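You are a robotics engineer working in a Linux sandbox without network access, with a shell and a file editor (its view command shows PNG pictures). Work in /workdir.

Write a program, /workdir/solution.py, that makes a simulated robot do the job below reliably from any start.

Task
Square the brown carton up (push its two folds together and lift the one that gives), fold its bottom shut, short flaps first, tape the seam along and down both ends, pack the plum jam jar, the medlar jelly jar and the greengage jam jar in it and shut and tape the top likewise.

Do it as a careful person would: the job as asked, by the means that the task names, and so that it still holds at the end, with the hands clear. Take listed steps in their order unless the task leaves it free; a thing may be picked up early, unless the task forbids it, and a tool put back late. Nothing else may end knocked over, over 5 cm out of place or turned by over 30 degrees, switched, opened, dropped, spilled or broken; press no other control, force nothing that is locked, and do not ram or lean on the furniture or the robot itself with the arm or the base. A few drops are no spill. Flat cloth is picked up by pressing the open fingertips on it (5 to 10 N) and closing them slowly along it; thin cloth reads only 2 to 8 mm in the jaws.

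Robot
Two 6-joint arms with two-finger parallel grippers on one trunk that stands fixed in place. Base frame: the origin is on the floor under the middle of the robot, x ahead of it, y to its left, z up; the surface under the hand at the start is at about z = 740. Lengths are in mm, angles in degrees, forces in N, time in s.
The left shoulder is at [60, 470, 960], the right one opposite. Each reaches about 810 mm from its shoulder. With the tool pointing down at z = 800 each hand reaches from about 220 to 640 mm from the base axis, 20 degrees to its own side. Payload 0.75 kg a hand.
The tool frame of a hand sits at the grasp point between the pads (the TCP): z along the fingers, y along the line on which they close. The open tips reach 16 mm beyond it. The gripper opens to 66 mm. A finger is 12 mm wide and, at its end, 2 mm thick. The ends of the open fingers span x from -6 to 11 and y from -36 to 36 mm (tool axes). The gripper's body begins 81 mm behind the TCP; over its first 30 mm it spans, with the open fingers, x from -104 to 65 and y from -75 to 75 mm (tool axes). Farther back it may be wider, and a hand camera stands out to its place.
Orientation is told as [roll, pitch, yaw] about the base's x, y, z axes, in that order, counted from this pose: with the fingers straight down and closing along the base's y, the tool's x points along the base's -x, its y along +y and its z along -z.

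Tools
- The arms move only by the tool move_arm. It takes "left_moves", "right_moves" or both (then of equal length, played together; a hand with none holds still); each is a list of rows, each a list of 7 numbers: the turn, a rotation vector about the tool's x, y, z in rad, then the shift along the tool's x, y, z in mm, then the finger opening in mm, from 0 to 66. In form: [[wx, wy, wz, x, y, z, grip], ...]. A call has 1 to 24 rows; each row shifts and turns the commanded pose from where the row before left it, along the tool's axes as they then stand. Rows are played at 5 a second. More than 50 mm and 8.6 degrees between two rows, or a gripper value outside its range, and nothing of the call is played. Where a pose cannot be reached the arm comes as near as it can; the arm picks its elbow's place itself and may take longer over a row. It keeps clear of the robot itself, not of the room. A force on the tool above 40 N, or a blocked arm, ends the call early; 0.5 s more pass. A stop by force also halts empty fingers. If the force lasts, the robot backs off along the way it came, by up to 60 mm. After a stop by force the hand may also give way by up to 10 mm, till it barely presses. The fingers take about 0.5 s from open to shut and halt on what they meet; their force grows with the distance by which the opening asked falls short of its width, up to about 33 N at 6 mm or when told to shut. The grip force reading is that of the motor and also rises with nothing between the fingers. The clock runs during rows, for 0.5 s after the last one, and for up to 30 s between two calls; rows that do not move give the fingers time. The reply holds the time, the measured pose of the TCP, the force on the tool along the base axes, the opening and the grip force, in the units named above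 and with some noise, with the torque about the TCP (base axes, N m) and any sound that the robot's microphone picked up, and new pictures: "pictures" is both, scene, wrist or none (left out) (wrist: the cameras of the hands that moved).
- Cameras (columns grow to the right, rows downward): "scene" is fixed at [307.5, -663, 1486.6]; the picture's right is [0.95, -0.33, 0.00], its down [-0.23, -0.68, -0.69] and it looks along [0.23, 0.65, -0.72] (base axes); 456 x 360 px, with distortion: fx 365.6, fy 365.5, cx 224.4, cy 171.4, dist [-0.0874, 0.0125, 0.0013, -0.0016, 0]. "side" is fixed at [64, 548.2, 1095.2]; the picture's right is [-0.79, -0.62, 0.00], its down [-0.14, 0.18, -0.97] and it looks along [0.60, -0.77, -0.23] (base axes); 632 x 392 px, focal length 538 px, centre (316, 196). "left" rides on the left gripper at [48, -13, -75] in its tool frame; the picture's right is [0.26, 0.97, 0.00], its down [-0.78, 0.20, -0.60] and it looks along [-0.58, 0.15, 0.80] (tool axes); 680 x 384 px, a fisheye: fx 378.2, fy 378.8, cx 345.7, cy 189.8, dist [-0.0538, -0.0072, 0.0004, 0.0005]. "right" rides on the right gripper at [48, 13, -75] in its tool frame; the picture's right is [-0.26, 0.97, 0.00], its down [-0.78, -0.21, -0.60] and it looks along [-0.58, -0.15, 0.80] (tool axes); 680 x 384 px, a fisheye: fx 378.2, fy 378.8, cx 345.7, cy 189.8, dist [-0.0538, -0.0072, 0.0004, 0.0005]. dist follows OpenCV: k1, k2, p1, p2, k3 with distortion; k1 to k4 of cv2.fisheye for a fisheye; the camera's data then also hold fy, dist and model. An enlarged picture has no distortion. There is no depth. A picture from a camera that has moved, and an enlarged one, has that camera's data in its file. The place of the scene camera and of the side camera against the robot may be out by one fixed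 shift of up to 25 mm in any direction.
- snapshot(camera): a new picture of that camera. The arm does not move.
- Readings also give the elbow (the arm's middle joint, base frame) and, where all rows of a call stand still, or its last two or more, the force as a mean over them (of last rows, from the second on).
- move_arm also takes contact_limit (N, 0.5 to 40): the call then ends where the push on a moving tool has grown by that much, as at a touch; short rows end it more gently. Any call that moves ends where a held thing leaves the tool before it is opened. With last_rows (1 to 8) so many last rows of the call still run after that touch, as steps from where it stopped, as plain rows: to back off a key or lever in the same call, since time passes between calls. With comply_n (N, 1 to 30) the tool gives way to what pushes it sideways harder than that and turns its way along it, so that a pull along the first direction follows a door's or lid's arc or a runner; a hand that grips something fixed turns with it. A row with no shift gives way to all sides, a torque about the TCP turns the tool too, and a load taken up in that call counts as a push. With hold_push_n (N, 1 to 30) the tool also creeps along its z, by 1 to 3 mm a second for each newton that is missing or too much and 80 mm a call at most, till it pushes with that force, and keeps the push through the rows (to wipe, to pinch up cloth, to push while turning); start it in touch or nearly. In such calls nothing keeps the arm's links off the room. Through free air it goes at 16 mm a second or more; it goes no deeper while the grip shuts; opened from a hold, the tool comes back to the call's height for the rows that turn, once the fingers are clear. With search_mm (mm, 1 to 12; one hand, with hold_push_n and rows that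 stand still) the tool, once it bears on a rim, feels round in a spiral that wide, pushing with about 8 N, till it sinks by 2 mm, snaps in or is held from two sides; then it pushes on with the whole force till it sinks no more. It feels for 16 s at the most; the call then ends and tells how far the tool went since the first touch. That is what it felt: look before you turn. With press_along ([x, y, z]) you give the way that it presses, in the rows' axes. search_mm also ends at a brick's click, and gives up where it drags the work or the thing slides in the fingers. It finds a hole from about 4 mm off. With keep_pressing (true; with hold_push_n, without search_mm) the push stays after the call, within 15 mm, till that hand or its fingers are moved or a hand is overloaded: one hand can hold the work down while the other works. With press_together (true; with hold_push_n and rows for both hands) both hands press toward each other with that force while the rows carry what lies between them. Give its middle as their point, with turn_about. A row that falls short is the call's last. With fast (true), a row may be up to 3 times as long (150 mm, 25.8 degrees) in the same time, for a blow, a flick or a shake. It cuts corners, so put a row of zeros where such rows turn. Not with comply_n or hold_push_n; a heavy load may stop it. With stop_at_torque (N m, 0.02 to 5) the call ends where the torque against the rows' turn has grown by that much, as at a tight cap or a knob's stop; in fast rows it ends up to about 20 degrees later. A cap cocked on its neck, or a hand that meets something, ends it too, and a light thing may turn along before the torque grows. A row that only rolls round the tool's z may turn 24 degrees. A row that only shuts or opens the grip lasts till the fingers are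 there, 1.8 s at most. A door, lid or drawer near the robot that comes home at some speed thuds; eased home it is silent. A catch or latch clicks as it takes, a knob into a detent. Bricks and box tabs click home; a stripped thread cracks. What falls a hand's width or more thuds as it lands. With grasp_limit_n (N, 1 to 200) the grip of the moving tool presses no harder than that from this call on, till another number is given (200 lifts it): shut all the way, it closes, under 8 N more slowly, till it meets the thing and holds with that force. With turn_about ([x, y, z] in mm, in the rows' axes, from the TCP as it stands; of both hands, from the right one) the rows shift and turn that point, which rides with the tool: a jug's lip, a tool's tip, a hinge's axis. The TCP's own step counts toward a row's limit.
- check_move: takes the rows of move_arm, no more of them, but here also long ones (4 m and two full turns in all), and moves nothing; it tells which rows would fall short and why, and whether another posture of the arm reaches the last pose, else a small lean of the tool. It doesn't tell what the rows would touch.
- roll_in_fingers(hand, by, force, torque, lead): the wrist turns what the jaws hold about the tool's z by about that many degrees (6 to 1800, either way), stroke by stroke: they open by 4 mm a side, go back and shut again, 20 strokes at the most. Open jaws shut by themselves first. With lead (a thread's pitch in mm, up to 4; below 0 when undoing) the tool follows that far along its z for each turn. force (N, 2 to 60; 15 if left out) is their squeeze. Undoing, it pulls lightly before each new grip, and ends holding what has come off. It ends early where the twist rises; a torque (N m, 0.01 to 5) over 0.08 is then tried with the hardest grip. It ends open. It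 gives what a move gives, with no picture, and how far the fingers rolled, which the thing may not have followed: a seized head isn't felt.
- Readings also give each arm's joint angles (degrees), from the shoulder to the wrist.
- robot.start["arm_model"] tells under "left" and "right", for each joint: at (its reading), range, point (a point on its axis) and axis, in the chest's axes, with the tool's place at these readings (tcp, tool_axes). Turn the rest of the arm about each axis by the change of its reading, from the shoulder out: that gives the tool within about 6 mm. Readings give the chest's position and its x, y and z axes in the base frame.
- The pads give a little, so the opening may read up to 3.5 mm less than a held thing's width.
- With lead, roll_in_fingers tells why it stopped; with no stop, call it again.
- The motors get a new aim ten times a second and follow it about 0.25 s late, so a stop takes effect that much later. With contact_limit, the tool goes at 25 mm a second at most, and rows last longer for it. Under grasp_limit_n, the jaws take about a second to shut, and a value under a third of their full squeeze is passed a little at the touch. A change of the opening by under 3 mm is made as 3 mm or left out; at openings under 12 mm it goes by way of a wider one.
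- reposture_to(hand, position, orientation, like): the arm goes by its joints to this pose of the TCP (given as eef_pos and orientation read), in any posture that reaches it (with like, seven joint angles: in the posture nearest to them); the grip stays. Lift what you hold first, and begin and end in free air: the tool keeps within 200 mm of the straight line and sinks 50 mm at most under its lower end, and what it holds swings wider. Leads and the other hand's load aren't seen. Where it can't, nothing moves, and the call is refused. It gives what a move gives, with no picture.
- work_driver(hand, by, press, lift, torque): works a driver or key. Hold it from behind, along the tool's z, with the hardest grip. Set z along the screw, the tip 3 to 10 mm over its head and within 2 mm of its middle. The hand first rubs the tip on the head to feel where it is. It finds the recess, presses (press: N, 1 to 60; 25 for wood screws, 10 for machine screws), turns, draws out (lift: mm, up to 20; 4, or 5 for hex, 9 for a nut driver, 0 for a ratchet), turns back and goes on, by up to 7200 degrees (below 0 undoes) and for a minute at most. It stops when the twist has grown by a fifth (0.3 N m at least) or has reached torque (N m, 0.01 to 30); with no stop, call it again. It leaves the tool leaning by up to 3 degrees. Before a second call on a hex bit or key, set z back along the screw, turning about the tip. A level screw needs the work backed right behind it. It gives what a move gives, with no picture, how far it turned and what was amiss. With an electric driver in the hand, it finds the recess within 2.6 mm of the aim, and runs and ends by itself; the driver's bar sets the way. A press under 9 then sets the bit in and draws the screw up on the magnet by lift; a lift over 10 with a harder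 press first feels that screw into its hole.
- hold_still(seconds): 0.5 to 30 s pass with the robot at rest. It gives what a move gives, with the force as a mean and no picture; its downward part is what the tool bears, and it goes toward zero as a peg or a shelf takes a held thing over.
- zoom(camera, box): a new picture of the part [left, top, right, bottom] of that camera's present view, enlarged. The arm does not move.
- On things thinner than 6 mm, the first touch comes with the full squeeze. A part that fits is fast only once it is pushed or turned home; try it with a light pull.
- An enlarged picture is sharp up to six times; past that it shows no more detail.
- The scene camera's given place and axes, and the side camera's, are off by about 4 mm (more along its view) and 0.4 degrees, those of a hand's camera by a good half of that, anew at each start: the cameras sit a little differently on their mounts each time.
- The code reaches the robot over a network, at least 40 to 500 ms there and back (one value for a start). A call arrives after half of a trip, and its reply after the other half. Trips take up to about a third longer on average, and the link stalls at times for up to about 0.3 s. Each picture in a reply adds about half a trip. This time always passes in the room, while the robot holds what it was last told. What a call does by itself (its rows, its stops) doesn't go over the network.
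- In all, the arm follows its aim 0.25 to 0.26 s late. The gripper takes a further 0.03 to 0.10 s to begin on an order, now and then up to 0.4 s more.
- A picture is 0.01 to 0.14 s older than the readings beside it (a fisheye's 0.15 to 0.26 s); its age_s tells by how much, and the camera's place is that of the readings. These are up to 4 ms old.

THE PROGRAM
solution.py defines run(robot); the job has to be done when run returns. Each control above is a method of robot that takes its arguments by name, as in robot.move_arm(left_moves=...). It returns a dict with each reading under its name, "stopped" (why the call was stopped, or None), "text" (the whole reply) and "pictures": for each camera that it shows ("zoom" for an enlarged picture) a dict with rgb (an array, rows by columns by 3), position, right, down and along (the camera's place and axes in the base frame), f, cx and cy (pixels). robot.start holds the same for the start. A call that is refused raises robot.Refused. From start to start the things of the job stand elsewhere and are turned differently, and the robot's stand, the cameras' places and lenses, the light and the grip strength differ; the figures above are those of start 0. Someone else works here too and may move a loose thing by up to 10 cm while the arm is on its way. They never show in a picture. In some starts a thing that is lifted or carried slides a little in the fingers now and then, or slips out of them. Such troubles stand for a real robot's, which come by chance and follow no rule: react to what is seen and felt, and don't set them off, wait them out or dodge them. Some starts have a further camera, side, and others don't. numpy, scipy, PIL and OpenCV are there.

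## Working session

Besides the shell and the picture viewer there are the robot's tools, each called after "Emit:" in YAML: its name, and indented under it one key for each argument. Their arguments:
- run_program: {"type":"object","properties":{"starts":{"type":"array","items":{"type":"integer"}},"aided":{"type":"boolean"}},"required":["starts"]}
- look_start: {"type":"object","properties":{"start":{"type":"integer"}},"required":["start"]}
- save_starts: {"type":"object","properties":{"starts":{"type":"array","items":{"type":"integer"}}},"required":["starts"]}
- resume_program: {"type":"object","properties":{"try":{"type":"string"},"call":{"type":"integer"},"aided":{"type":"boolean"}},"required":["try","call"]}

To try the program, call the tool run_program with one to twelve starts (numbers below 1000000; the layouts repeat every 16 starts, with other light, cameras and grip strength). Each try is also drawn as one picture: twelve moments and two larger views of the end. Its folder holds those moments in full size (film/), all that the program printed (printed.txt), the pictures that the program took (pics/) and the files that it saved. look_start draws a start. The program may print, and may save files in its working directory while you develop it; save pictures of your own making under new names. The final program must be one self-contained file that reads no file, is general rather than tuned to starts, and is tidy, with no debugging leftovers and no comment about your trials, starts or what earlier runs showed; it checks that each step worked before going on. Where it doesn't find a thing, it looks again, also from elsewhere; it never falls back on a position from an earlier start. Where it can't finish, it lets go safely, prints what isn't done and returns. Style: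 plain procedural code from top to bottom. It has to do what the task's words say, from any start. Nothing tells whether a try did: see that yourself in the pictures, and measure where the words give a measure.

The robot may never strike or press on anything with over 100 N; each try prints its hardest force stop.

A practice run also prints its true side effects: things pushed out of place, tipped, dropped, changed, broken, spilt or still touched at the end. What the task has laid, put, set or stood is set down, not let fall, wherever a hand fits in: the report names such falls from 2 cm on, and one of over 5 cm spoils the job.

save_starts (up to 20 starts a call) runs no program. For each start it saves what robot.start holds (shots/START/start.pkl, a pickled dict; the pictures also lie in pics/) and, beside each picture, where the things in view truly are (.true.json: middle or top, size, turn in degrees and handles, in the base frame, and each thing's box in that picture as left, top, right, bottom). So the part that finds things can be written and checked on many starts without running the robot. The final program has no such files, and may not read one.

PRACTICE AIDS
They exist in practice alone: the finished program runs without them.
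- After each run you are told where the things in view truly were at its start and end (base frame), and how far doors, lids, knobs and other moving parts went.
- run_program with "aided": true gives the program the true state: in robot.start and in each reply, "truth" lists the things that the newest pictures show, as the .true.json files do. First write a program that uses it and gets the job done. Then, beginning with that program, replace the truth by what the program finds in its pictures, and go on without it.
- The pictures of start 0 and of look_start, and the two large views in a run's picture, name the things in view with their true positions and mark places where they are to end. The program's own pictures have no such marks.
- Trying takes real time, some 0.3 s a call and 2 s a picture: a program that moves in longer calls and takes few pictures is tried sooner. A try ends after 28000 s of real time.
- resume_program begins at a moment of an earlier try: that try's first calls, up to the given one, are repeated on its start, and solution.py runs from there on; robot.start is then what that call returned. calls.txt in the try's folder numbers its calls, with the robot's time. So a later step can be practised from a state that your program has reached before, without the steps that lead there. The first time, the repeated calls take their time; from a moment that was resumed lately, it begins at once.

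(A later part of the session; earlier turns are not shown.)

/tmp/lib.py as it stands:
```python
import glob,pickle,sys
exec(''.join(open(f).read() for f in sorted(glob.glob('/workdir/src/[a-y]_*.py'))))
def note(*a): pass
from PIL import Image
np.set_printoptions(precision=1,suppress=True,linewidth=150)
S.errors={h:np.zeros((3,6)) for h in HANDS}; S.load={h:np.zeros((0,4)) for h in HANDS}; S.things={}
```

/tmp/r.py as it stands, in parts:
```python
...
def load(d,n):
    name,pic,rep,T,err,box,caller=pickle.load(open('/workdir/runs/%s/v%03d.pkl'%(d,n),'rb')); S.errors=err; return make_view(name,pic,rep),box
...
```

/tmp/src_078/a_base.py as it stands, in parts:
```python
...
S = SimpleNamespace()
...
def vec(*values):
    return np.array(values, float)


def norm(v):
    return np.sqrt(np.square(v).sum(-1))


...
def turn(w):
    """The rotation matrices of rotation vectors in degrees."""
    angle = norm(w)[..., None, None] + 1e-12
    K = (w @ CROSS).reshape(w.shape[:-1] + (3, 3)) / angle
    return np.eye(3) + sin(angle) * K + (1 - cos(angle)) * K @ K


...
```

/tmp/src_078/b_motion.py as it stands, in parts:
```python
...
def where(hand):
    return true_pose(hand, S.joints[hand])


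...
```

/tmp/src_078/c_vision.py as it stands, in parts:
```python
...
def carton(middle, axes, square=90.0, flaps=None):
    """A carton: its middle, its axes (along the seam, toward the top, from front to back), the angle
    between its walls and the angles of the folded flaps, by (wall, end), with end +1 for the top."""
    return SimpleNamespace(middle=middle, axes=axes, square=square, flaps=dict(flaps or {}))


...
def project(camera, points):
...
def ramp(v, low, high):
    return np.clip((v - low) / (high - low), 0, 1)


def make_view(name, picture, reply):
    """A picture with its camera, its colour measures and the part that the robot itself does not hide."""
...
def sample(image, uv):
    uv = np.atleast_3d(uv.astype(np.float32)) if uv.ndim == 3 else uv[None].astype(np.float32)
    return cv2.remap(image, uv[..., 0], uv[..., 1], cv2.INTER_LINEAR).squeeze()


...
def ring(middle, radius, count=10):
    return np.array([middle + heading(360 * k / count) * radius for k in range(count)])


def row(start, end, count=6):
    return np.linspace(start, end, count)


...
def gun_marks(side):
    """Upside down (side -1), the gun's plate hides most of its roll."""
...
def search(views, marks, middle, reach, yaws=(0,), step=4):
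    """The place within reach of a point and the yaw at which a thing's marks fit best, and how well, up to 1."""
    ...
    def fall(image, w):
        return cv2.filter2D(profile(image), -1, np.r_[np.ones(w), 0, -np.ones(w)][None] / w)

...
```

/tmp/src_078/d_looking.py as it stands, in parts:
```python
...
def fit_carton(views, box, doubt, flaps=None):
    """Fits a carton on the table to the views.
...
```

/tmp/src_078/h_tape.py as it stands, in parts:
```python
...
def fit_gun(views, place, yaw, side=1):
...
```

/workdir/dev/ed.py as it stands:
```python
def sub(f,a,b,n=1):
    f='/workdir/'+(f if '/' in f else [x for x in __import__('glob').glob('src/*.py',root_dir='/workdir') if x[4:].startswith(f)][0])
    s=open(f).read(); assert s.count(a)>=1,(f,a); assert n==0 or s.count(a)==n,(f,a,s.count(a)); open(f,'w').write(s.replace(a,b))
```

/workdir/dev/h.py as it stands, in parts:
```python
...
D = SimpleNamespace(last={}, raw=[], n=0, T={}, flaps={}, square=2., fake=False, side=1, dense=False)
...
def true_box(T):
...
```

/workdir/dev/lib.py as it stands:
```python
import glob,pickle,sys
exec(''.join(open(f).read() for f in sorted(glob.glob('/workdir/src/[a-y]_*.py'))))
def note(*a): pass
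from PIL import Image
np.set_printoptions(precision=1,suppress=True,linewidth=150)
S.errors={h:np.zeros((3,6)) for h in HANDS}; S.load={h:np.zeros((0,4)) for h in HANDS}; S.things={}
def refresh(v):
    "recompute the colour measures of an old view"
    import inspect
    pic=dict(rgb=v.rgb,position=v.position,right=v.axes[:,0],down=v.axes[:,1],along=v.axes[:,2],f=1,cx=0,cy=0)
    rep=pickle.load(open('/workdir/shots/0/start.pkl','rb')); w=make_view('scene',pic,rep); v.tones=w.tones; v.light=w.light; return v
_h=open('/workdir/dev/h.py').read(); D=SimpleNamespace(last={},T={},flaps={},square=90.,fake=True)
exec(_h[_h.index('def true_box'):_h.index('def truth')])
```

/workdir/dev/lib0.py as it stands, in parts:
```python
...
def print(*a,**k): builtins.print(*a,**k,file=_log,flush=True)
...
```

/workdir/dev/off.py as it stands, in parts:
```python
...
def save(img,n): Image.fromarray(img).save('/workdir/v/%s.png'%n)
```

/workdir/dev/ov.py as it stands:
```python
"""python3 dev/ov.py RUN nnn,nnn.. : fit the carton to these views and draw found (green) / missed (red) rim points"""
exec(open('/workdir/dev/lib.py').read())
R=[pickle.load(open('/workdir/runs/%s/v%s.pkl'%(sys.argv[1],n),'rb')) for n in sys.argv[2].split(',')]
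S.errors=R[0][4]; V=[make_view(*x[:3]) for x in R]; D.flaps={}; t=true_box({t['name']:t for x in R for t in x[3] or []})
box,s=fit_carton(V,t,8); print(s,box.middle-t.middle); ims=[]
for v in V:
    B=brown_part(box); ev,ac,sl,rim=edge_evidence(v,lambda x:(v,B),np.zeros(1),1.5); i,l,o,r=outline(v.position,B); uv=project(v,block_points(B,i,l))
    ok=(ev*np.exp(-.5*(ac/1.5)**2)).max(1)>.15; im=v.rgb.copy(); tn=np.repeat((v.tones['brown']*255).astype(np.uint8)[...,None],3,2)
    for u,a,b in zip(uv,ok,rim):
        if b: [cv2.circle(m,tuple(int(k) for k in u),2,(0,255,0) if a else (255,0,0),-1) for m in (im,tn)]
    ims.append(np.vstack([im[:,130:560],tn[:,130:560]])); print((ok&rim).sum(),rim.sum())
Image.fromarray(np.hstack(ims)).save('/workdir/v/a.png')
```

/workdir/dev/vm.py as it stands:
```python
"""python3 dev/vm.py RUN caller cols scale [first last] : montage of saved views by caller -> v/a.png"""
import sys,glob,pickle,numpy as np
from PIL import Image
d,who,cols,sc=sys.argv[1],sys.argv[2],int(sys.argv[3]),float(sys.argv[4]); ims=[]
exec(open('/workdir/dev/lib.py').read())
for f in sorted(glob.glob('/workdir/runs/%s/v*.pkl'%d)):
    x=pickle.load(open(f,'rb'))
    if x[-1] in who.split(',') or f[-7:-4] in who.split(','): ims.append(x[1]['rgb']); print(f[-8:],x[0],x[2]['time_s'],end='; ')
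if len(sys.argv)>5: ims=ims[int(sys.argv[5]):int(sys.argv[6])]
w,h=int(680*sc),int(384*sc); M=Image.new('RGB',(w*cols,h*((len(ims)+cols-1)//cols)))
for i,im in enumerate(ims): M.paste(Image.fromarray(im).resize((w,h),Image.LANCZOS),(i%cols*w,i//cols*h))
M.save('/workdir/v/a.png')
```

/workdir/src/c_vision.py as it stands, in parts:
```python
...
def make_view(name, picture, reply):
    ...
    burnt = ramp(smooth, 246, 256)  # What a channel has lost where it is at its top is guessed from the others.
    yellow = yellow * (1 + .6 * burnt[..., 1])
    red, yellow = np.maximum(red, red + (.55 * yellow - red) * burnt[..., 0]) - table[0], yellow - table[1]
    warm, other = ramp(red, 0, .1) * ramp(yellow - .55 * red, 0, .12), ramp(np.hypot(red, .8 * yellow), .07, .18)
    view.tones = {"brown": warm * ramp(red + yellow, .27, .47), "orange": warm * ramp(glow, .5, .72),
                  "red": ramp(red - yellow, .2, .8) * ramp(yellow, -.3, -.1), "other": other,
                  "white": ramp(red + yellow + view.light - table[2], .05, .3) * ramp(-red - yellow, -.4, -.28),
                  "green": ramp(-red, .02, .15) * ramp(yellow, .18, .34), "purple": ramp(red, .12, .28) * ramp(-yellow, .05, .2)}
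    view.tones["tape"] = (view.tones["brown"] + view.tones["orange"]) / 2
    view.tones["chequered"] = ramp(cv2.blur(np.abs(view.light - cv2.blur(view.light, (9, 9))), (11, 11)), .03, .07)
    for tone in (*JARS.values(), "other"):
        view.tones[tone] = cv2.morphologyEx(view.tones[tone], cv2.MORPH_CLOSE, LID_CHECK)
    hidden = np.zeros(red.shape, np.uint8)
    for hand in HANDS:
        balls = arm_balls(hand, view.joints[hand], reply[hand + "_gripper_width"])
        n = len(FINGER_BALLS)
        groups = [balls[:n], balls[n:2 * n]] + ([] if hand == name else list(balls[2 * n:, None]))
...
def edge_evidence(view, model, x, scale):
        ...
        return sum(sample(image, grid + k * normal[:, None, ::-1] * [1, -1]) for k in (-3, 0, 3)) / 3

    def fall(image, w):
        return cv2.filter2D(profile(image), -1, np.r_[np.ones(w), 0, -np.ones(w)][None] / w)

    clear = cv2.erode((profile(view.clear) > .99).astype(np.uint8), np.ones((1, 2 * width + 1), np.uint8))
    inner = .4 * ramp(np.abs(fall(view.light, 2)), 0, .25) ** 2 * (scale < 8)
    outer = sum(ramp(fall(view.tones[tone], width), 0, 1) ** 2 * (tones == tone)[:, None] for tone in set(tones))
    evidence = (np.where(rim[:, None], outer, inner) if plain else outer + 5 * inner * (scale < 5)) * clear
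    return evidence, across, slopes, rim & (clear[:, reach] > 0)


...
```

```bash
cd /workdir && (python3 dev/ev.py 078 | cut -c1-62) > /tmp/ev_old.txt; python3 - <<'E'
exec(open('/workdir/dev/ed.py').read())
sub('c_','''    view.tones["tape"] = (''','''    view.tones["ochre"] = ramp(yellow - .3 * red, .15, .3)  # Tells card from a tiled floor, but takes the shade less well.
    view.tones["tape"] = (''')
sub('c_','''    evidence = (np.where(rim[:, None], outer, inner) if plain else outer + 5 * inner * (scale < 5)) * clear
''','''    if plain:
        outer = np.maximum(outer, ramp(fall(view.tones["ochre"], width), 0, 1) ** 2 * (scale < 8))
    evidence = (np.where(rim[:, None], outer, inner) if plain else outer + 5 * inner * (scale < 5)) * clear
''')
E
python3 dev/ov.py 078_start139 057,058,059,060; python3 dev/ev.py 078 | cut -c1-62 | paste /tmp/ev_old.txt - 
```

```text
0.7748976807639836 [ 1.9  1.9 -2.3]
94 104
132 182
153 204
188 243
078_start0 share min 0.83 mean 0.92 spread 1.4 | 0.85/5 0.67/1	078_start0 share min 0.84 mean 0.94 spread 1.5 | 0.85/5 0.67/1
078_start139 share min 0.66 mean 0.82 spread 2.0 | 0.83/8 0.80	078_start139 share min 0.75 mean 0.88 spread 1.9 | 0.83/8 0.80
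078_start15 share min 0.83 mean 0.89 spread 1.6 | 0.55/8 0.57/	078_start15 share min 0.84 mean 0.91 spread 1.5 | 0.55/8 0.57/
078_start150 share min 0.85 mean 0.95 spread 1.4 | 0.72/6 0.61	078_start150 share min 0.89 mean 0.97 spread 1.4 | 0.72/6 0.61
078_start155 share min 0.63 mean 0.84 spread 1.8 | 0.73/5 0.69	078_start155 share min 0.65 mean 0.87 spread 1.8 | 0.73/5 0.69
078_start23 share min 0.91 mean 0.97 spread 2.2 | 0.78/4 0.52/	078_start23 share min 0.93 mean 0.98 spread 2.1 | 0.78/4 0.52/
078_start27 share min 0.72 mean 0.86 spread 1.2 | 0.82/5 0.81/	078_start27 share min 0.77 mean 0.88 spread 1.3 | 0.82/5 0.81/
078_start6 share min 0.79 mean 0.89 spread 1.8 | 0.76/9 0.71/9	078_start6 share min 0.86 mean 0.93 spread 1.8 | 0.76/9 0.71/9
```

```bash
cd /workdir && grep -h "^survey" runs/078_start155/log.txt | cut -c1-90 | head -30;  python3 dev/vm.py 078_start155 survey 3 .3 | cut -c1-700
```

```text
survey 0.99 C (476 -190 746) yaw -82 up (57 8 -0) sq 2.2 
survey 0.77 C (404 -59 746) yaw -82 up (57 8 -1) sq 2.4 
survey 0.82 C (404 -59 745) yaw -82 up (57 8 -0) sq 2.2 
survey 0.63 C (399 -55 746) yaw -90 up (57 -0 1) sq 2.5 
survey 0.78 C (401 -54 745) yaw -90 up (57 -0 1) sq 2.5 
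survey 0.99 C (408 32 813) yaw -89 up (57 1 0) sq 91 
survey 0.81 C (364 -110 859) yaw -26 up (-0 0 -57) sq 85 
survey 0.73 C (349 -125 860) yaw -31 up (-0 1 -57) sq 89 fb:7 bb:52 lb:90 rb:90
survey 0.74 C (350 -124 859) yaw -31 up (-0 0 -57) sq 88 fb:48 bb:53 lb:89 rb:90
survey 0.75 C (350 -124 859) yaw -31 up (-0 0 -57) sq 88 fb:48 bb:53 lb:89 rb:89
survey 0.69 C (349 -126 859) yaw -31 up (-1 0 -57) sq 88 fb:48 bb:53 lb:89 rb:88
survey 0.69 C (350 -125 859) yaw -31 up (-1 0 -57) sq 87 fb:48 bb:53 lb:88 rb:88
survey 0.74 C (350 -125 859) yaw -31 up (-1 0 -57) sq 87 fb:47 bb:53 lb:89 rb:89
survey 0.78 C (362 -106 859) yaw -27 up (-1 0 -57) sq 87 fb:48 bb:53 lb:88 rb:90
survey 0.78 C (362 -106 858) yaw -27 up (-1 -0 -57) sq 87 fb:47 bb:53 lb:86 rb:90
survey 0.77 C (361 -109 860) yaw -27 up (-0 0 -57) sq 87 fb:90 bb:90 lb:90 rb:90
survey 0.76 C (361 -109 860) yaw -27 up (-0 0 -57) sq 87 fb:90 bb:90 lb:90 rb:90
survey 0.77 C (361 -109 859) yaw -27 up (-0 0 -57) sq 87 fb:90 bb:90 lb:90 rb:90
survey 0.92 C (371 52 789) yaw 180 up (1 0 57) sq 87 fb:90 bb:90 lb:90 rb:90
survey 0.91 C (371 54 787) yaw 180 up (1 0 57) sq 87 fb:90 bb:90 lb:90 rb:90
survey 0.83 C (362 -108 789) yaw 153 up (0 -0 57) sq 87 fb:90 bb:90 lb:90 rb:90
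survey 0.79 C (364 -110 791) yaw 151 up (0 -0 57) sq 87 fb:90 bb:90 lb:90 rb:90 ft:49 bt:5
survey 0.79 C (364 -110 791) yaw 151 up (0 -0 57) sq 87 fb:90 bb:90 lb:90 rb:90 ft:49 bt:5
survey 0.75 C (366 -113 790) yaw 151 up (0 -0 57) sq 88 fb:90 bb:90 lb:90 rb:90 ft:90 bt:9
survey 0.72 C (366 -113 790) yaw 151 up (0 0 57) sq 88 fb:90 bb:90 lb:90 rb:90 ft:90 bt:90
survey 0.75 C (366 -112 790) yaw 151 up (0 0 57) sq 88 fb:90 bb:90 lb:90 rb:90 ft:90 bt:90
survey 0.73 C (366 -114 790) yaw 151 up (1 0 57) sq 88 fb:90 bb:90 lb:90 rb:90 ft:90 bt:90
survey 0.72 C (366 -113 790) yaw 151 up (1 1 57) sq 88 fb:90 bb:90 lb:90 rb:90 ft:90 bt:90
survey 0.75 C (366 -113 790) yaw 151 up (1 1 57) sq 88 fb:90 bb:90 lb:90 rb:90 ft:90 bt:90
survey 0.77 C (371 -117 790) yaw 150 up (1 0 57) sq 88 fb:90 bb:90 lb:90 rb:90 ft:90 bt:90
v020.pkl left 232.5; v021.pkl right 234.2; v023.pkl left 272.7; v024.pkl right 274.4; v025.pkl left 282.1; v026.pkl right 283.8; v028.pkl left 323.8; v029.pkl right 325.4; v030.pkl left 333.1; v031.pkl right 334.8; v056.pkl left 533.0; v057.pkl right 534.7; v060.pkl left 583.8; v061.pkl right 585.5; v070.pkl left 701.7; v071.pkl right 703.4; v072.pkl left 712.6; v073.pkl right 714.3; v074.pkl left 724.8; v075.pkl right 726.5; v081.pkl left 782.8; v082.pkl right 784.4; v083.pkl left 790.5; v084.pkl right 792.1; v085.pkl left 799.0; v086.pkl right 800.7; v091.pkl left 866.0; v092.pkl right 867.7; v093.pkl left 874.4; v094.pkl right 876.0; v111.pkl left 1091.4; v112.pkl right 1093.0; v113.pkl l
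```

```bash
cd /workdir && python3 dev/ov.py 078_start155 081,082,028,029
```

```text
0.339572192513369 [ 3.6  8.9 -3.6]
0 73
4 102
57 99
68 102
```

```bash
cd /workdir && python3 dev/ov.py 078_start155 028,029; cp v/a.png v/b.png; python3 dev/ov.py 078_start155 081,082; python3 -c "
from PIL import Image
import numpy as np
Image.fromarray(np.hstack([np.array(Image.open('v/'+f)) for f in ('a.png','b.png')])[:384]).save('v/a.png')"
```

```text
0.6517412935323383 [-0.3 -1.  -0.6]
57 97
73 104
0.7451737451737451 [ 1.7 -0.6 -0.6]
67 129
125 130
```

View /workdir/v/a.png

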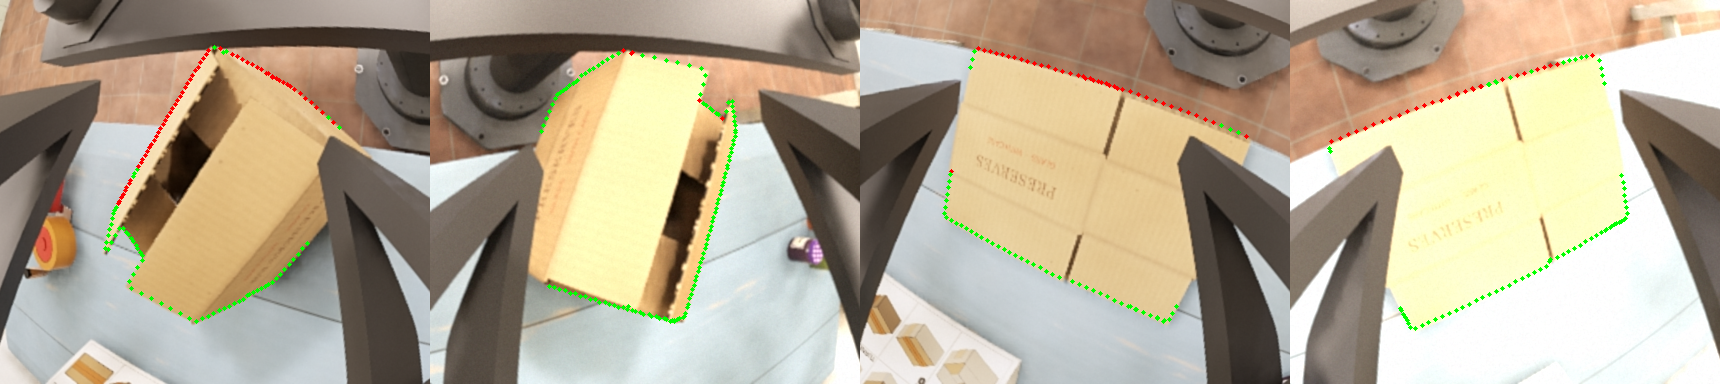

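```bash
cd /workdir && cat > /tmp/t3.py <<'E'
exec(open('/workdir/dev/lib.py').read())
np.set_printoptions(precision=2,suppress=True,linewidth=200)
import re
src=open('/workdir/src/c_vision.py').read()
VAR=['red*0','ramp(yellow - .3 * red, .15, .3)','ramp(yellow - .7 * red, .02, .16)','ramp(yellow - red, -.05, .08)','(yellow - .5 * red) / .17','(yellow - .7 * red) / .15']
from multiprocessing import Pool
def one(d):
    R=[pickle.load(open(f,'rb')) for f in sorted(glob.glob(d+'/v*.pkl'))[:110]]; P=[(a,b) for a,b in zip(R,R[1:]) if a[-1]==b[-1]=='survey' and a[0]=='left' and b[0]=='right']; P=P[1:12:2]; o=[]
    for var in VAR:
        exec(src.replace('ramp(yellow - .3 * red, .15, .3)',var),globals()); sh=[]; bad=[]; er=[]
        for a,b in P:
            S.errors=a[4]; V=[make_view(*x[:3]) for x in (a,b)]; D.flaps={}; t=true_box({t['name']:t for x in (a,b) for t in x[3] or []})
            if t is None: continue
            box,s=fit_carton(V,t,8); sh.append(s); er.append(box.middle-t.middle)
            bad.append(fit_carton(V,carton(t.middle+vec(40,30,0),turn(Z*15)@t.axes,t.square,t.flaps),4)[1])
        o.append('%.2f %.2f b%.2f e%.1f'%(min(sh),np.mean(sh),max(bad),norm(er-np.median(er,0)).mean()))
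    return d[-8:]+' '+' | '.join(o)
with Pool(2,maxtasksperchild=1) as P: print('\n'.join(P.map(one,['/workdir/runs/078_start%d'%k for k in (139,155,15,27,6,0)],1)))
E
time python3 /tmp/t3.py
```

```text
start139 0.66 0.76 b0.11 e1.7 | 0.75 0.84 b0.11 e1.5 | 0.81 0.90 b0.10 e1.6 | 0.83 0.91 b0.11 e1.6 | 0.81 0.89 b0.16 e1.7 | 0.87 0.94 b0.16 e1.7
start155 0.63 0.77 b0.10 e2.0 | 0.65 0.80 b0.11 e1.9 | 0.84 0.93 b0.13 e1.8 | 0.84 0.95 b0.13 e1.8 | 0.69 0.84 b0.15 e1.8 | 0.86 0.94 b0.16 e1.8
_start15 0.83 0.85 b0.17 e0.9 | 0.84 0.87 b0.19 e0.9 | 0.83 0.86 b0.18 e0.9 | 0.84 0.87 b0.18 e0.9 | 0.92 0.95 b0.34 e0.9 | 0.92 0.95 b0.35 e0.9
_start27 0.72 0.85 b0.12 e1.5 | 0.77 0.90 b0.14 e1.4 | 0.84 0.93 b0.15 e1.4 | 0.93 0.97 b0.17 e1.5 | 0.77 0.92 b0.18 e1.5 | 0.82 0.94 b0.20 e1.5
8_start6 0.75 0.85 b0.13 e1.5 | 0.82 0.91 b0.13 e1.5 | 0.77 0.86 b0.13 e1.5 | 0.76 0.86 b0.13 e1.5 | 0.85 0.92 b0.10 e1.4 | 0.83 0.91 b0.10 e1.4
8_start0 0.88 0.92 b0.10 e1.0 | 0.92 0.95 b0.11 e1.1 | 0.96 0.97 b0.11 e1.1 | 0.97 0.98 b0.11 e1.2 | 0.93 0.96 b0.12 e1.2 | 0.97 0.98 b0.12 e1.2
real	0m35.614s
user	1m8.264s
sys	0m0.494s
```

```bash
cd /workdir && python3 - <<'E'
exec(open('/workdir/dev/ed.py').read())
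sub('c_','''ramp(yellow - .3 * red, .15, .3)  # Tells card from a tiled floor, but takes the shade less well.''','''(yellow - .7 * red) / .15  # Its steps tell card from other warm colours, in any light.''')
E
cat src/h_tape.py; python3 dev/vm.py 078_start15 locate_gun,recheck_gun,gun_views 3 .65 0 6 | cut -c1-400
```

```text
# ---------------------------------------------------------------- the tape gun

GUN_WEIGHT, ROLLER, GUN_TAIL = 4.7, 12.0, 281.0
GUN_EASE = 17  # An easy grip lets the gun droop all the way.
GUN_BALLS = np.array([(-104 + u, 57 + v, 0, 40) for u in (-20, 20) for v in (-20, 20)] + [
    (0, 5, 14, 20), (0, 5, -12, 20), (-35, 20, 0, 28), (-150, 0, -18, 14)] + [(u, 32, 0, 19) for u in (-180, -215, -250, -280)], float)

# Taken from above, the gun droops in the fingers till its handle's tail rests under the gripper's body.
# In the gun's frame: the fingertips as they take it and as they hold it, and the point that it turns about.
GUN_TAKEN, GUN_HELD, GUN_PIVOT, DROOP = vec(-181, 32, -25), vec(-180, 33, -23), vec(-189, 32, -12), 45
GUN_AXES = tool_axes(X * sin(DROOP) - Z * cos(DROOP), X).T
GUN_SWINGS = (0, -3, 3, -6, 6, -9, 9, -12, 12)  # Turns that may keep the wrist off its limit.
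GUN_VEER = (5, -3)  # Makes up for how the gun's weight bends the hand, with the gun low and upright.
SQUINT = vec(1, 2, 2, 1, 0, 0)  # So much of the seat that the camera sees at first is put down to its mount.
ODD_SEATS = [vec(-4 - .6 * slide, 0, 2 + slide, 0, rise, 0) for slide in (0, 12, 24) for rise in (5, 20, 35)]


def gun_at(x, y, yaw, side=1):
    """The pose of the gun as it lies with its middle at a place, on its plate (side 1) or on its roll (side -1)."""
    axes = turn(Z * yaw) @ turn(X * 90 * (1 - side)) @ turn(Y * 2 * (1 - side))
    return vec(x, y, TABLE + 28.5 + 1.5 * side) - axes @ GUN_MIDDLE, axes


def put_gun(pose):
    S.gun, S.things["gun"] = pose, [(gun_middle(pose), pose[1], vec(154, 63, 29))]


def twist_of(axes, push):
    """How a press with the roller and the gun's own weight turn it in the soft pads, in tool axes."""
    torque = np.cross(axes @ S.point["right"], -push) + np.cross(axes @ S.load["right"][:, :3].mean(0), -Z * GUN_WEIGHT)
    twist = 18 * torque @ axes[:, 2] / 1000
    return turn(vec(0, .8 * max(twist - 4, 0), twist))


def held_gun(x, twist):
    """The gun's pose in tool axes, if it is shifted and turned by x from its usual seat and twisted."""
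    axes = twist @ turn(x[3:]) @ GUN_AXES
    return GUN_AXES @ (GUN_PIVOT - GUN_HELD) + x[:3] - axes @ GUN_PIVOT, axes


def seat_gun(x):
    S.seat, (roller, axes) = x, held_gun(x, np.eye(3))
    S.point["right"], S.load["right"], S.weight["right"] = roller, carried(GUN_BALLS, (roller, axes)), GUN_WEIGHT


def see_gun():
    """Finds in the right hand's own picture how the gun sits in its fingers."""
    view = look("right")
    view.clear[:] = 1
    p, R = where("right")
    twist = twist_of(R, S.push["right"])

    def fit(seat):
        def model(view, x):
            roller, axes = held_gun(seat + x, twist)
            return view, solids((p + R @ roller, R @ axes), GUN_PARTS)

        x, _, share = fit_outline([view], model, vec(3, 1.5, 3, 3.5, 3.5, 8), (24, 16, 10, 6, 4, 2.5, 1.5, 1.5))
        return seat + x, share

    seat, share = fit((S.seat + S.squint) * vec(1, 1, 1, 1, 1, 0))
    if share < .8:
        seat, share = max((seat, share + .08), *map(fit, ODD_SEATS), key=lambda found: found[1])
    note("   seat", seat, share, S.reply["right_grip_force"])  #D
    if share > .6:
        seat_gun(seat - S.squint)
    if share <= .6 or abs(GUN_AXES[:, 2] @ S.seat[:3]) > 16:
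        raise Trouble("the tape gun does not sit in the fingers as it should")


def roller_at(s, height, pitch, press=0, down=0):
    """The right hand's waypoint for the roller at s along the seam and at a height over the flaps.

    pitch is how steeply the gun points down; the roller presses along the seam and downward.
    """
    along, left = seam()
    nose, push = along * cos(pitch) - Z * sin(pitch), along * press - Z * down
    gun = np.column_stack([nose, np.cross(nose, left), -left])
    roller, axes = held_gun(S.seat, twist_of(gun @ GUN_AXES.T, push))
    R = gun @ axes.T
    spot = S.box.middle + along * s + Z * (HALF_HEIGHT + height) + left * np.interp(pitch, (25, 90), GUN_VEER)
    return goal("right", (spot - R @ roller, R), None, push)


def roll(*steps, pressing=None, times=1):
    """Rolls along steps of roller_at; then trims the orders, except in the direction of pressing."""
    glide(*[roller_at(*step) for step in steps], speed=4, spin=2.5)
    for _ in range(times if pressing is not None else 0):
        if correct("right", 2.5, .6, pressing) > 1.5 and times > 1:
            glide(goal("right"), goal("right"))
    note(steps[-1], "lag", np.round(np.array([seam()[0], Z, -seam()[1]]) @ lag("right")))  #D
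    roller_truth()  #D


def fit_gun(views, place, yaw, side=1):
    def model(view, x):
        return view, solids(gun_at(*vec(*place[:2], yaw) + x, side), GUN_FROM_ABOVE[side])

    x, _, share = fit_outline(views, model, vec(8, 8, 3), (16, 10, 6, 4, 2.5, 1.5))
    note("gun", vec(*place[:2], yaw) + x, x, share, D.last.get("red tape gun", {}).get("centre"), D.last.get("red tape gun", {}).get("yaw"))  #D
    return gun_at(*vec(*place[:2], yaw) + x, side), share


def gun_middle(pose):
    return pose[0] + pose[1] @ GUN_MIDDLE


def recheck_gun():
    """A last look from over the gun. Returns its pose as it shows from there."""
    seen, share = fit_gun([look("right")], gun_middle(S.gun), azimuth(S.gun[1][:, 0]), np.sign(S.gun[1][2, 2]))
    if (share < .5 or norm(gun_middle(seen) - gun_middle(S.gun)) > 14) and S.tries < 2:
        raise Trouble("the tape gun is not where it was")
    return seen if share > .5 else S.gun


def locate_gun():
    """Finds the gun where it was left, or else farther and farther round about."""
    views, thought = [], gun_middle(S.gun)
    for target, bearing, distance, reach in ((thought, 150, 320, 130), (thought, 200, 420, 200), (vec(290, -330, TABLE), -20, 430, 300),
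                                             (vec(520, -480, TABLE), 200, 480, 400), (vec(500, -200, TABLE), -90, 480, 400)):
        with suppress(Unreachable):
            face("right", target, bearing, 72, distance)
        views.append(look("right"))
        place, yaw, score, side = max(((*search(views, gun_marks(side), target, reach, range(0, 360, 4)), side) for side in (1, -1)),
                                      key=lambda found: found[2])
        pose, share = fit_gun(views, place, yaw, side)
        note("   score", score, side)  #D
        if score > .45 and share > .5:
            if S.gun_home is None or norm(gun_middle(pose) - thought) > 40 and not S.gun_astray:
                S.gun_home = pose
            put_gun(pose)
            return
    raise Trouble("the tape gun is not to be seen")


def gun_grasp(swing):
    return S.gun[0] + S.gun[1] @ GUN_TAKEN, S.gun[1] @ tool_axes(-Z, heading(swing))


def fetch_gun():
    swing, (_, q) = first_that_works(
        lambda swing: posture("right", [[moved(gun_grasp(swing), Z * 90), gun_grasp(swing)]], 44, but=["gun"], spare=4), GUN_SWINGS)
    travel("right", q, 44)
    recheck_gun()
    pose = gun_grasp(swing)
    go("right", moved(pose, Z * 55))
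    settle("right")
    go("right", pose, speed=10)
    settle("right")
    take_hold("right", "tape gun", GUN_EASE)
    del S.things["gun"]
    S.gun_astray, S.squint = True, np.zeros(6)
    S.weight["right"], S.load["right"] = GUN_WEIGHT / 2, NOWHERE
    go("right", moved(pose, Z * 200), speed=8)
    seat_gun(S.squint)
    grip("right", 0, grasp_limit_n=FULL_GRIP)
    see_gun()
    if S.seat[4] > 5:
        grip("right", 0, grasp_limit_n=GUN_EASE * .7)
        wait(1)
        grip("right", 0, grasp_limit_n=FULL_GRIP)
        see_gun()
    S.squint = np.clip(S.seat, -SQUINT, SQUINT)
    seat_gun(S.seat - S.squint)


def return_gun():
    """Sets the gun's nose down first and lowers its handle."""
    middle, (roller, axes) = gun_middle(S.gun_home), held_gun(S.seat * vec(1, 0, 1, 0, 1, 0), np.eye(3))
    held, hanging = -roller @ axes, DROOP - S.seat[4]

    def pose(swing, droop, height=0):
        axes, edge = turn(Z * swing) @ S.gun_home[1], vec(8, 0, -28)
        return (middle + axes @ (edge - GUN_MIDDLE + Z * height) + turn(axes[:, 1] * droop) @ axes @ (held - edge),
                axes @ tool_axes(-Z, X))

    swing, (_, q) = first_that_works(
        lambda swing: posture("right", [[pose(swing, hanging, 50), pose(swing, 20), pose(swing, 0)]], 18, spare=4), GUN_SWINGS)
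    travel("right", q, pace=.6)
    settle("right")
    go("right", pose(swing, hanging), speed=8)
    S.weight["right"] = GUN_WEIGHT / 2
    go("right", pose(swing, hanging * 2 / 3), pose(swing, hanging / 3), speed=8)
    S.weight["right"] = 0
    go("right", pose(swing, 0, -1), speed=8)
    settle("right")
    let_go("right", 44)
    shift("right", Z * 100)
    axes = turn(Z * swing) @ S.gun_home[1]
    put_gun((middle - axes @ GUN_MIDDLE, axes))


def tail_pose(gun, back, camera, lean=0, droop=0):
    """The fingertips round the handle, so far back from the roller, of a gun that is tipped up on its nose by droop."""
    nose, across = unit(level(gun[1][:, 0])), unit(level(gun[1][:, 1]))
    pivot = level(gun[0] + gun[1] @ vec(8, 32, 0)) + Z * TABLE + turn(np.cross(Z, nose) * droop) @ (Z * 22 - nose * back)
    axes = turn(np.cross(nose, Z) * (lean + droop * .6)) @ tool_axes(-Z, np.cross(across, Z) * camera)
    return pivot + axes[:, 2] * 13, axes


def carry_gun_home():
    """Lifts the gun by its handle till it hangs, and lays it down in its place. Held by the very tail, it can be turned over."""
    def plan(choice):
        back, camera, lean, swing = choice
        side = 1 if back == GUN_TAIL else np.sign(S.gun[1][2, 2])
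        home = gun_at(*gun_middle(S.gun_home)[:2], azimuth(S.gun_home[1][:, 0]) + swing, side)
        grasp = tail_pose(S.gun, back, camera, lean)
        out = level(grasp[0] - SHOULDER["right"])
        hang = level(SHOULDER["right"]) + unit(out) * np.clip(norm(out), 300, 440) + Z * (TABLE + back + 30), tail_pose(S.gun, back, camera)[1]
        down = [tail_pose(home, back, camera, 0, droop) for droop in range(90, -1, -10)]
        return (posture("right", [[moved(grasp, Z * 90), grasp, hang]], 50, but=["gun"], least=0, spare=4)[1], hang,
                posture("right", [[moved(down[0], Z * 35), *down]], 22, but=["gun"], least=0, spare=4)[1], down, home)

    rest("left")
    choices = [(back, camera, lean, swing) for back in (GUN_TAIL, 250, 220) for lean in (0, 20, -20, 40, -40)
               for camera in (1, -1) for swing in (0, 15, -15)]
    (back, camera, lean, _), (first, hang, second, down, home) = first_that_works(plan, choices)
    travel("right", first, 50)
    grasp = tail_pose(recheck_gun(), back, camera, lean)
    go("right", moved(grasp, Z * 50))
    settle("right")
    go("right", grasp, speed=10)
    settle("right")
    take_hold("right", "tape gun", GUN_EASE)
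    del S.things["gun"]
    S.weight["right"], S.load["right"] = GUN_WEIGHT, NOWHERE
    go("right", moved(grasp, Z * 100), hang, speed=10)
    truth("hang"); note(D.T.get("red tape gun"), width("right"))  #D
    S.load["right"] = np.array([(0, 0, back - up, radius) for up, radius in ((200, 25), (126, 75), (50, 45))], float)
    travel("right", second, pace=.5)
    settle("right")
    truth("hang"); note(D.T.get("red tape gun"), width("right"))  #D
    go("right", down[0], speed=6)
    S.weight["right"] = 0
    go("right", *down[1:], speed=10)
    settle("right")
    let_go("right", 50)
    shift("right", Z * 100)
    put_gun(home)


def stow_gun():
    """Sees to it that the gun lies where it was found."""
    for _ in range(4):
        locate_gun()
        if norm(gun_middle(S.gun) - gun_middle(S.gun_home)) < 35 and norm(turn_of(S.gun[1] @ S.gun_home[1].T)) < 22:
            S.gun_astray = False
            return
        carry_gun_home()
    raise Trouble("the tape gun does not lie in its place")


def lift_left():
    slacken("left")
    p, R = aimed("left")
    glide(goal("left", (p + Z * 8, R), None, STILL), goal("left", (p + Z * 50 - R[:, 2] * 25, R)))


def hold_long_flaps():
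    """The left fingertips press both long flaps shut near the robot's end of the seam."""
    along, left = seam()
    spot = S.box.middle + Z * HALF_HEIGHT - along * 55
    choices = [leaning(-along, 35, camera) for camera in (along, -along)]
    number, q = posture("left", [[(spot + Z * z, axes) for z in (80, 0)] for axes in choices], but=["carton"])
    travel("left", q, 46)
    recheck("left")
    go("left", (spot + Z * 48, choices[number]))
    settle("left")
    glide(*[goal("left", (spot + Z * z, choices[number]), opening, -Z * push)
            for z, opening, push in ((22, 46, 10), (10, 34, 14), (1, 24, 17))], speed=4)
    settle("left", most=5)
    truth("held")  #D
    S.maybe = flap_shapes()[:1]
    set_flaps(90, along, -along, left, -left)


def hold_carton():
    """The left fingertips press the carton on the table, beside the seam."""
    along, left = seam()
    pose = S.box.middle + Z * HALF_HEIGHT + along * 30 + left * 50, leaning(Y, 40, -Y)
    travel("left", posture("left", [[moved(pose, Z * 60), pose]], 0, but=["carton"])[1], 0)
    go("left", moved(pose, Z * 8))
    glide(goal("left", pose, None, -Z * 16), speed=3)


def lay_tape():
    """Rolls up the far wall, along the seam and down the near wall, and tips the gun to cut."""
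    along, left = seam()
    wall = LENGTH / 2 + CARD + ROLLER
    way = [(135, 0, 90), (wall, -45, 90), (wall, 12, 90), (20, 12, 85), (-60, 12, 60), (-wall, 12, 30), (-wall, -48, 32), (-wall - 8, -48, 70)]
    travel("right", posture("right", [[roller_at(*step)["right"][0] for step in way]], 18, but=["carton"])[1], pace=.6)
    see_gun()
    hold_long_flaps()
    roll((wall + 9, -45, 90), pressing=STILL, times=2)
    roll((wall, -45, 90, -1), (wall, -45, 90, -5), pressing=along, times=2)
    roll((wall, -25, 90, -5, -1), pressing=along)
    roll((wall, -6, 90, -3, -1.5), pressing=along)
    slacken("right")
    roll((113, 3, 90, -2.5, -1.5), (106, 10, 90, -2.5, -1.5), (101, 13, 90, -2.5, -1), (92, 13, 90, -2))
    see_gun()
    roll((89, 14, 90, -2), pressing=STILL)
    roll((88, ROLLER, 90, -1.5, 7), pressing=Z)
    see_gun()
    roll((66, ROLLER, 90, -1.5, 6), (8, ROLLER, 89, -1.5, 4.5), pressing=Z)
    lift_left()
    hold_carton()
    roll((-40, ROLLER, 65, -1.5, 3), pressing=Z)
    see_gun()
    roll((-80, ROLLER, 48, -1.5, 3), pressing=Z)
    see_gun()
    roll((-92, ROLLER, 43, -2, 3), pressing=Z)
    slacken("right")
    roll((-102, 12, 38, -2.5), (-112, 12, 30, -2.5))
    for height in (-20, -27, -34):
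        roll((-120, 4, 25, -1, 1), (-120, height, 25, 0, 1))
        see_gun()
        roll((-wall, height, 25, 5), pressing=along, times=2)
        if lag("right") @ along < 12:
            break
        slacken("right")
        roll((-100, 14, 25), (-122, 14, 25))
    else:
        raise Trouble("the roller does not stay on the near wall")
    see_gun()
    roll((-wall, -17, 25, 6), pressing=along, times=2)
    for height, pitch in ((-25, 25), (-36, 26), (-48, 29)):
        roll((-wall, height, pitch, 5.5, 1), pressing=along)
        see_gun()
    roll(*[(-wall - max(0, 24.5 * sin(pitch) - 11.5 * cos(pitch) - ROLLER), -48, pitch, 3) for pitch in (40, 52, 60, 70)])
    slacken("right")
    roll((-150, -48, 70), (-150, 30, 60))
    lift_left()


def tape_shows(hand, points, bearings, elevation):
    """Whether the carton is warmer in colour at all the points than to both sides of them."""
    left, taped = seam()[1], np.zeros(len(points), bool)
    for bearing in bearings:
        face(hand, points[~taped][:7].mean(0), bearing, elevation, 270)
        view = look(hand)
        uv = project(view, points + vec(-42, -10, 10, 42)[:, None, None] * left)
        warmth, clear = sample(view.warmth, uv), sample(view.clear, uv).min(0) > .99
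        contrast = warmth[1:3].min(0) - warmth[::3].max(0)
        note("tape", np.round(contrast * 100 * clear))  #D
        taped |= clear & (contrast > .12)
        if taped.all():
            return True
    return False


def is_taped():
    along, left = seam()
    top, down = S.box.middle + Z * HALF_HEIGHT, row(-Z * 10, -Z * 38, 8)
    bearing, end = azimuth(along), along * (LENGTH / 2 + CARD)
    rest("right")
    so_far = (tape_shows("left", top - end + down, bearing + vec(150, 175), 40)
              and tape_shows("left", top + row(-along * 90, along * 90, 13), bearing + vec(160, 160, 115, 90), 75))
    rest("left")
    return so_far and tape_shows("right", top + end + down, bearing + vec(-40, -15), 50)


def tape_seam():
    stow_gun()
    stand_at(work_place(), WORK_BEARING, upper_end(S.box))
    if not (S.tries and is_taped()):
        fetch_gun()
        lay_tape()
        return_gun()
        survey()
        if not is_taped():
            raise Trouble("the tape does not cover the seam and both ends")
    along, left = seam()
    set_flaps(90, along, -along, left, -left)
v065.pkl right 645.8; v071.pkl right 709.4; v090.pkl right 937.7; v091.pkl right 941.4; v092.pkl right 945.4; v093.pkl right 950.0; v094.pkl right 954.3; v097.pkl right 984.7; v098.pkl right 988.0; v099.pkl right 993.1; v100.pkl right 998.1; v101.pkl right 1003.6; v104.pkl right 1035.6; v105.pkl right 1039.0; v106.pkl right 1044.1; v107.pkl right 1049.1; v108.pkl right 1054.6; v111.pkl right 1086.
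```

View /workdir/v/a.png

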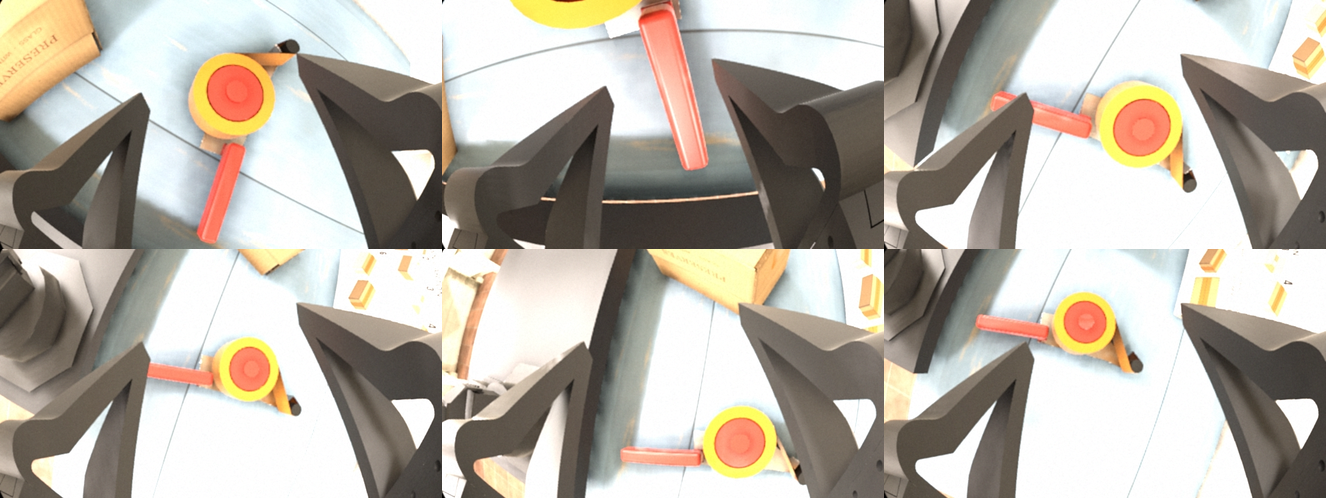

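```bash
cd /workdir && cat > /tmp/t4.py <<'E'
exec(open('/workdir/dev/lib.py').read())
np.set_printoptions(precision=2,suppress=True,linewidth=200)
for d in sorted(glob.glob('/workdir/runs/07[48]_*')):
    n=0
    for f in sorted(glob.glob(d+'/v*.pkl'))[55:125]:
        x=pickle.load(open(f,'rb'))
        if x[-1]!='locate_gun' or n>1: continue
        n+=1; S.errors=x[4]; v=make_view(*x[:3]); T={t['name']:t for t in x[3]}['red tape gun']
        pose,s=fit_gun([v],np.array(T['centre']),T['yaw']); 
        def at(P):
            uv=project(v,pose[0]+P@pose[1].T); return np.array([np.median(sample(v.rgb[...,i].astype(np.float32),uv)) for i in range(3)]),uv
        h,uh=at(row(vec(-190,32,16),vec(-270,32,16),12)); hub,ub=at(ring(vec(-104,57,24),27)); r,ur=at(ring(vec(-104,57,24),45))
        sc=search([v],gun_marks(1),np.array(T['centre']),130,range(0,360,4))
        print(d[-8:],'share %.2f score %.2f'%(s,sc[2]),'handle',h,'%.2f'%sample(v.tones['red'],uh).mean(),'hub',hub,'%.2f'%sample(v.tones['red'],ub).mean(),'roll',r,'%.2f'%sample(v.tones['orange'],ur).mean())
E
python3 /tmp/t4.py
```

```text
_start10 share 0.98 score 0.69 handle [253.72 107.8   89.41] 0.79 hub [253.19 101.76  82.11] 0.89 roll [248.75 189.06  76.53] 1.00
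_start10 share 0.97 score 0.65 handle [231.33  99.17  83.63] 0.67 hub [228.92  89.22  71.46] 0.91 roll [224.67 168.36  65.52] 1.00
_start12 share 0.96 score 0.68 handle [217.27  92.22  72.73] 0.73 hub [212.4   83.    64.07] 0.83 roll [208.08 155.52  58.5 ] 1.00
_start12 share 1.00 score 0.62 handle [216.88  95.99  75.71] 0.66 hub [213.82  87.75  67.79] 0.76 roll [210.55 161.49  61.87] 1.00
_start14 share 0.97 score 0.71 handle [208.9   69.31  51.28] 0.73 hub [195.53  59.48  42.7 ] 1.00 roll [192.15 121.37  39.81] 1.00
_start14 share 0.98 score 0.86 handle [213.52  72.3   54.08] 0.99 hub [189.87  54.04  38.6 ] 1.00 roll [186.13 111.05  36.59] 1.00
4_start2 share 0.96 score 0.61 handle [226.8   90.83  70.5 ] 0.46 hub [226.36  87.18  67.26] 0.87 roll [223.79 167.65  65.84] 1.00
4_start2 share 0.96 score 0.80 handle [223.04  88.39  69.95] 0.88 hub [219.41  77.81  59.59] 0.99 roll [216.04 155.23  56.54] 1.00
_start23 share 1.00 score 0.87 handle [178.94  66.87  56.61] 1.00 hub [164.55  54.88  43.91] 1.00 roll [160.49 108.42  41.16] 1.00
_start23 share 1.00 score 0.83 handle [212.99  88.96  76.39] 0.96 hub [202.27  73.7   60.21] 1.00 roll [199.84 145.05  56.67] 1.00
4_start3 share 0.99 score 0.47 handle [244.82 123.48  97.03] 0.51 hub [240.72 105.73  79.16] 0.64 roll [236.95 185.51  72.89] 1.00
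4_start3 share 1.00 score 0.65 handle [216.65  84.97  66.06] 0.75 hub [212.77  79.77  58.85] 0.90 roll [208.28 152.18  53.88] 1.00
4_start5 share 0.99 score 0.83 handle [197.63  79.43  60.19] 0.78 hub [188.33  62.84  44.  ] 0.96 roll [188.19 127.57  43.68] 1.00
4_start5 share 1.00 score 0.52 handle [213.79  99.28  75.32] 0.37 hub [207.57  81.54  58.48] 0.72 roll [205.1  153.74  56.46] 1.00
4_start8 share 1.00 score 0.87 handle [228.88  79.88  62.09] 1.00 hub [242.87  86.01  68.9 ] 1.00 roll [238.23 169.7   64.95] 1.00
4_start8 share 1.00 score 0.65 handle [218.25  86.15  68.  ] 0.84 hub [227.18  91.95  73.79] 0.84 roll [224.4  175.86  68.52] 1.00
8_start0 share 1.00 score 0.62 handle [173.78 105.16  90.51] 0.39 hub [237.27  96.    79.19] 0.91 roll [233.15 180.64  76.12] 1.00
8_start0 share 1.00 score 0.87 handle [217.05  85.74  72.81] 0.99 hub [217.94  78.45  64.2 ] 1.00 roll [215.5  157.73  61.23] 1.00
_start15 share 0.92 score 0.14 handle [252.66 148.64 121.24] 0.14 hub [254.19 141.16 109.23] 0.30 roll [253.97 254.55 105.23] 1.00
_start15 share 0.95 score 0.17 handle [254.81 142.59 110.88] 0.27 hub [254.67 137.87 106.41] 0.34 roll [254.06 254.41  99.66] 1.00
start150 share 1.00 score 0.87 handle [254.84  87.05  69.16] 1.00 hub [231.47  72.22  56.95] 1.00 roll [235.09 148.49  58.12] 1.00
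start150 share 0.99 score 0.48 handle [254.35 125.32 101.16] 0.45 hub [254.85 116.35  92.53] 0.65 roll [255.   219.84  91.92] 1.00
start155 share 1.00 score 0.40 handle [168.48  90.48  69.85] 0.32 hub [255.   111.5   82.34] 0.61 roll [254.39 202.68  79.93] 1.00
start155 share 1.00 score 0.29 handle [254.11 122.49  91.6 ] 0.43 hub [254.   117.71  87.22] 0.50 roll [254.33 219.66  82.34] 1.00
_start23 share 1.00 score 0.87 handle [198.82  74.68  63.77] 1.00 hub [182.44  62.    49.97] 1.00 roll [178.94 120.99  46.12] 1.00
_start23 share 1.00 score 0.72 handle [208.98  81.    68.98] 0.64 hub [208.04  76.19  62.19] 1.00 roll [203.22 147.05  58.65] 1.00
_start27 share 1.00 score 0.67 handle [234.66  87.83  67.86] 0.77 hub [237.83  89.29  69.02] 0.91 roll [232.4  167.86  67.87] 1.00
_start27 share 0.99 score 0.60 handle [243.13  98.13  75.97] 0.70 hub [244.3  100.03  77.78] 0.78 roll [240.43 183.55  75.08] 1.00
```

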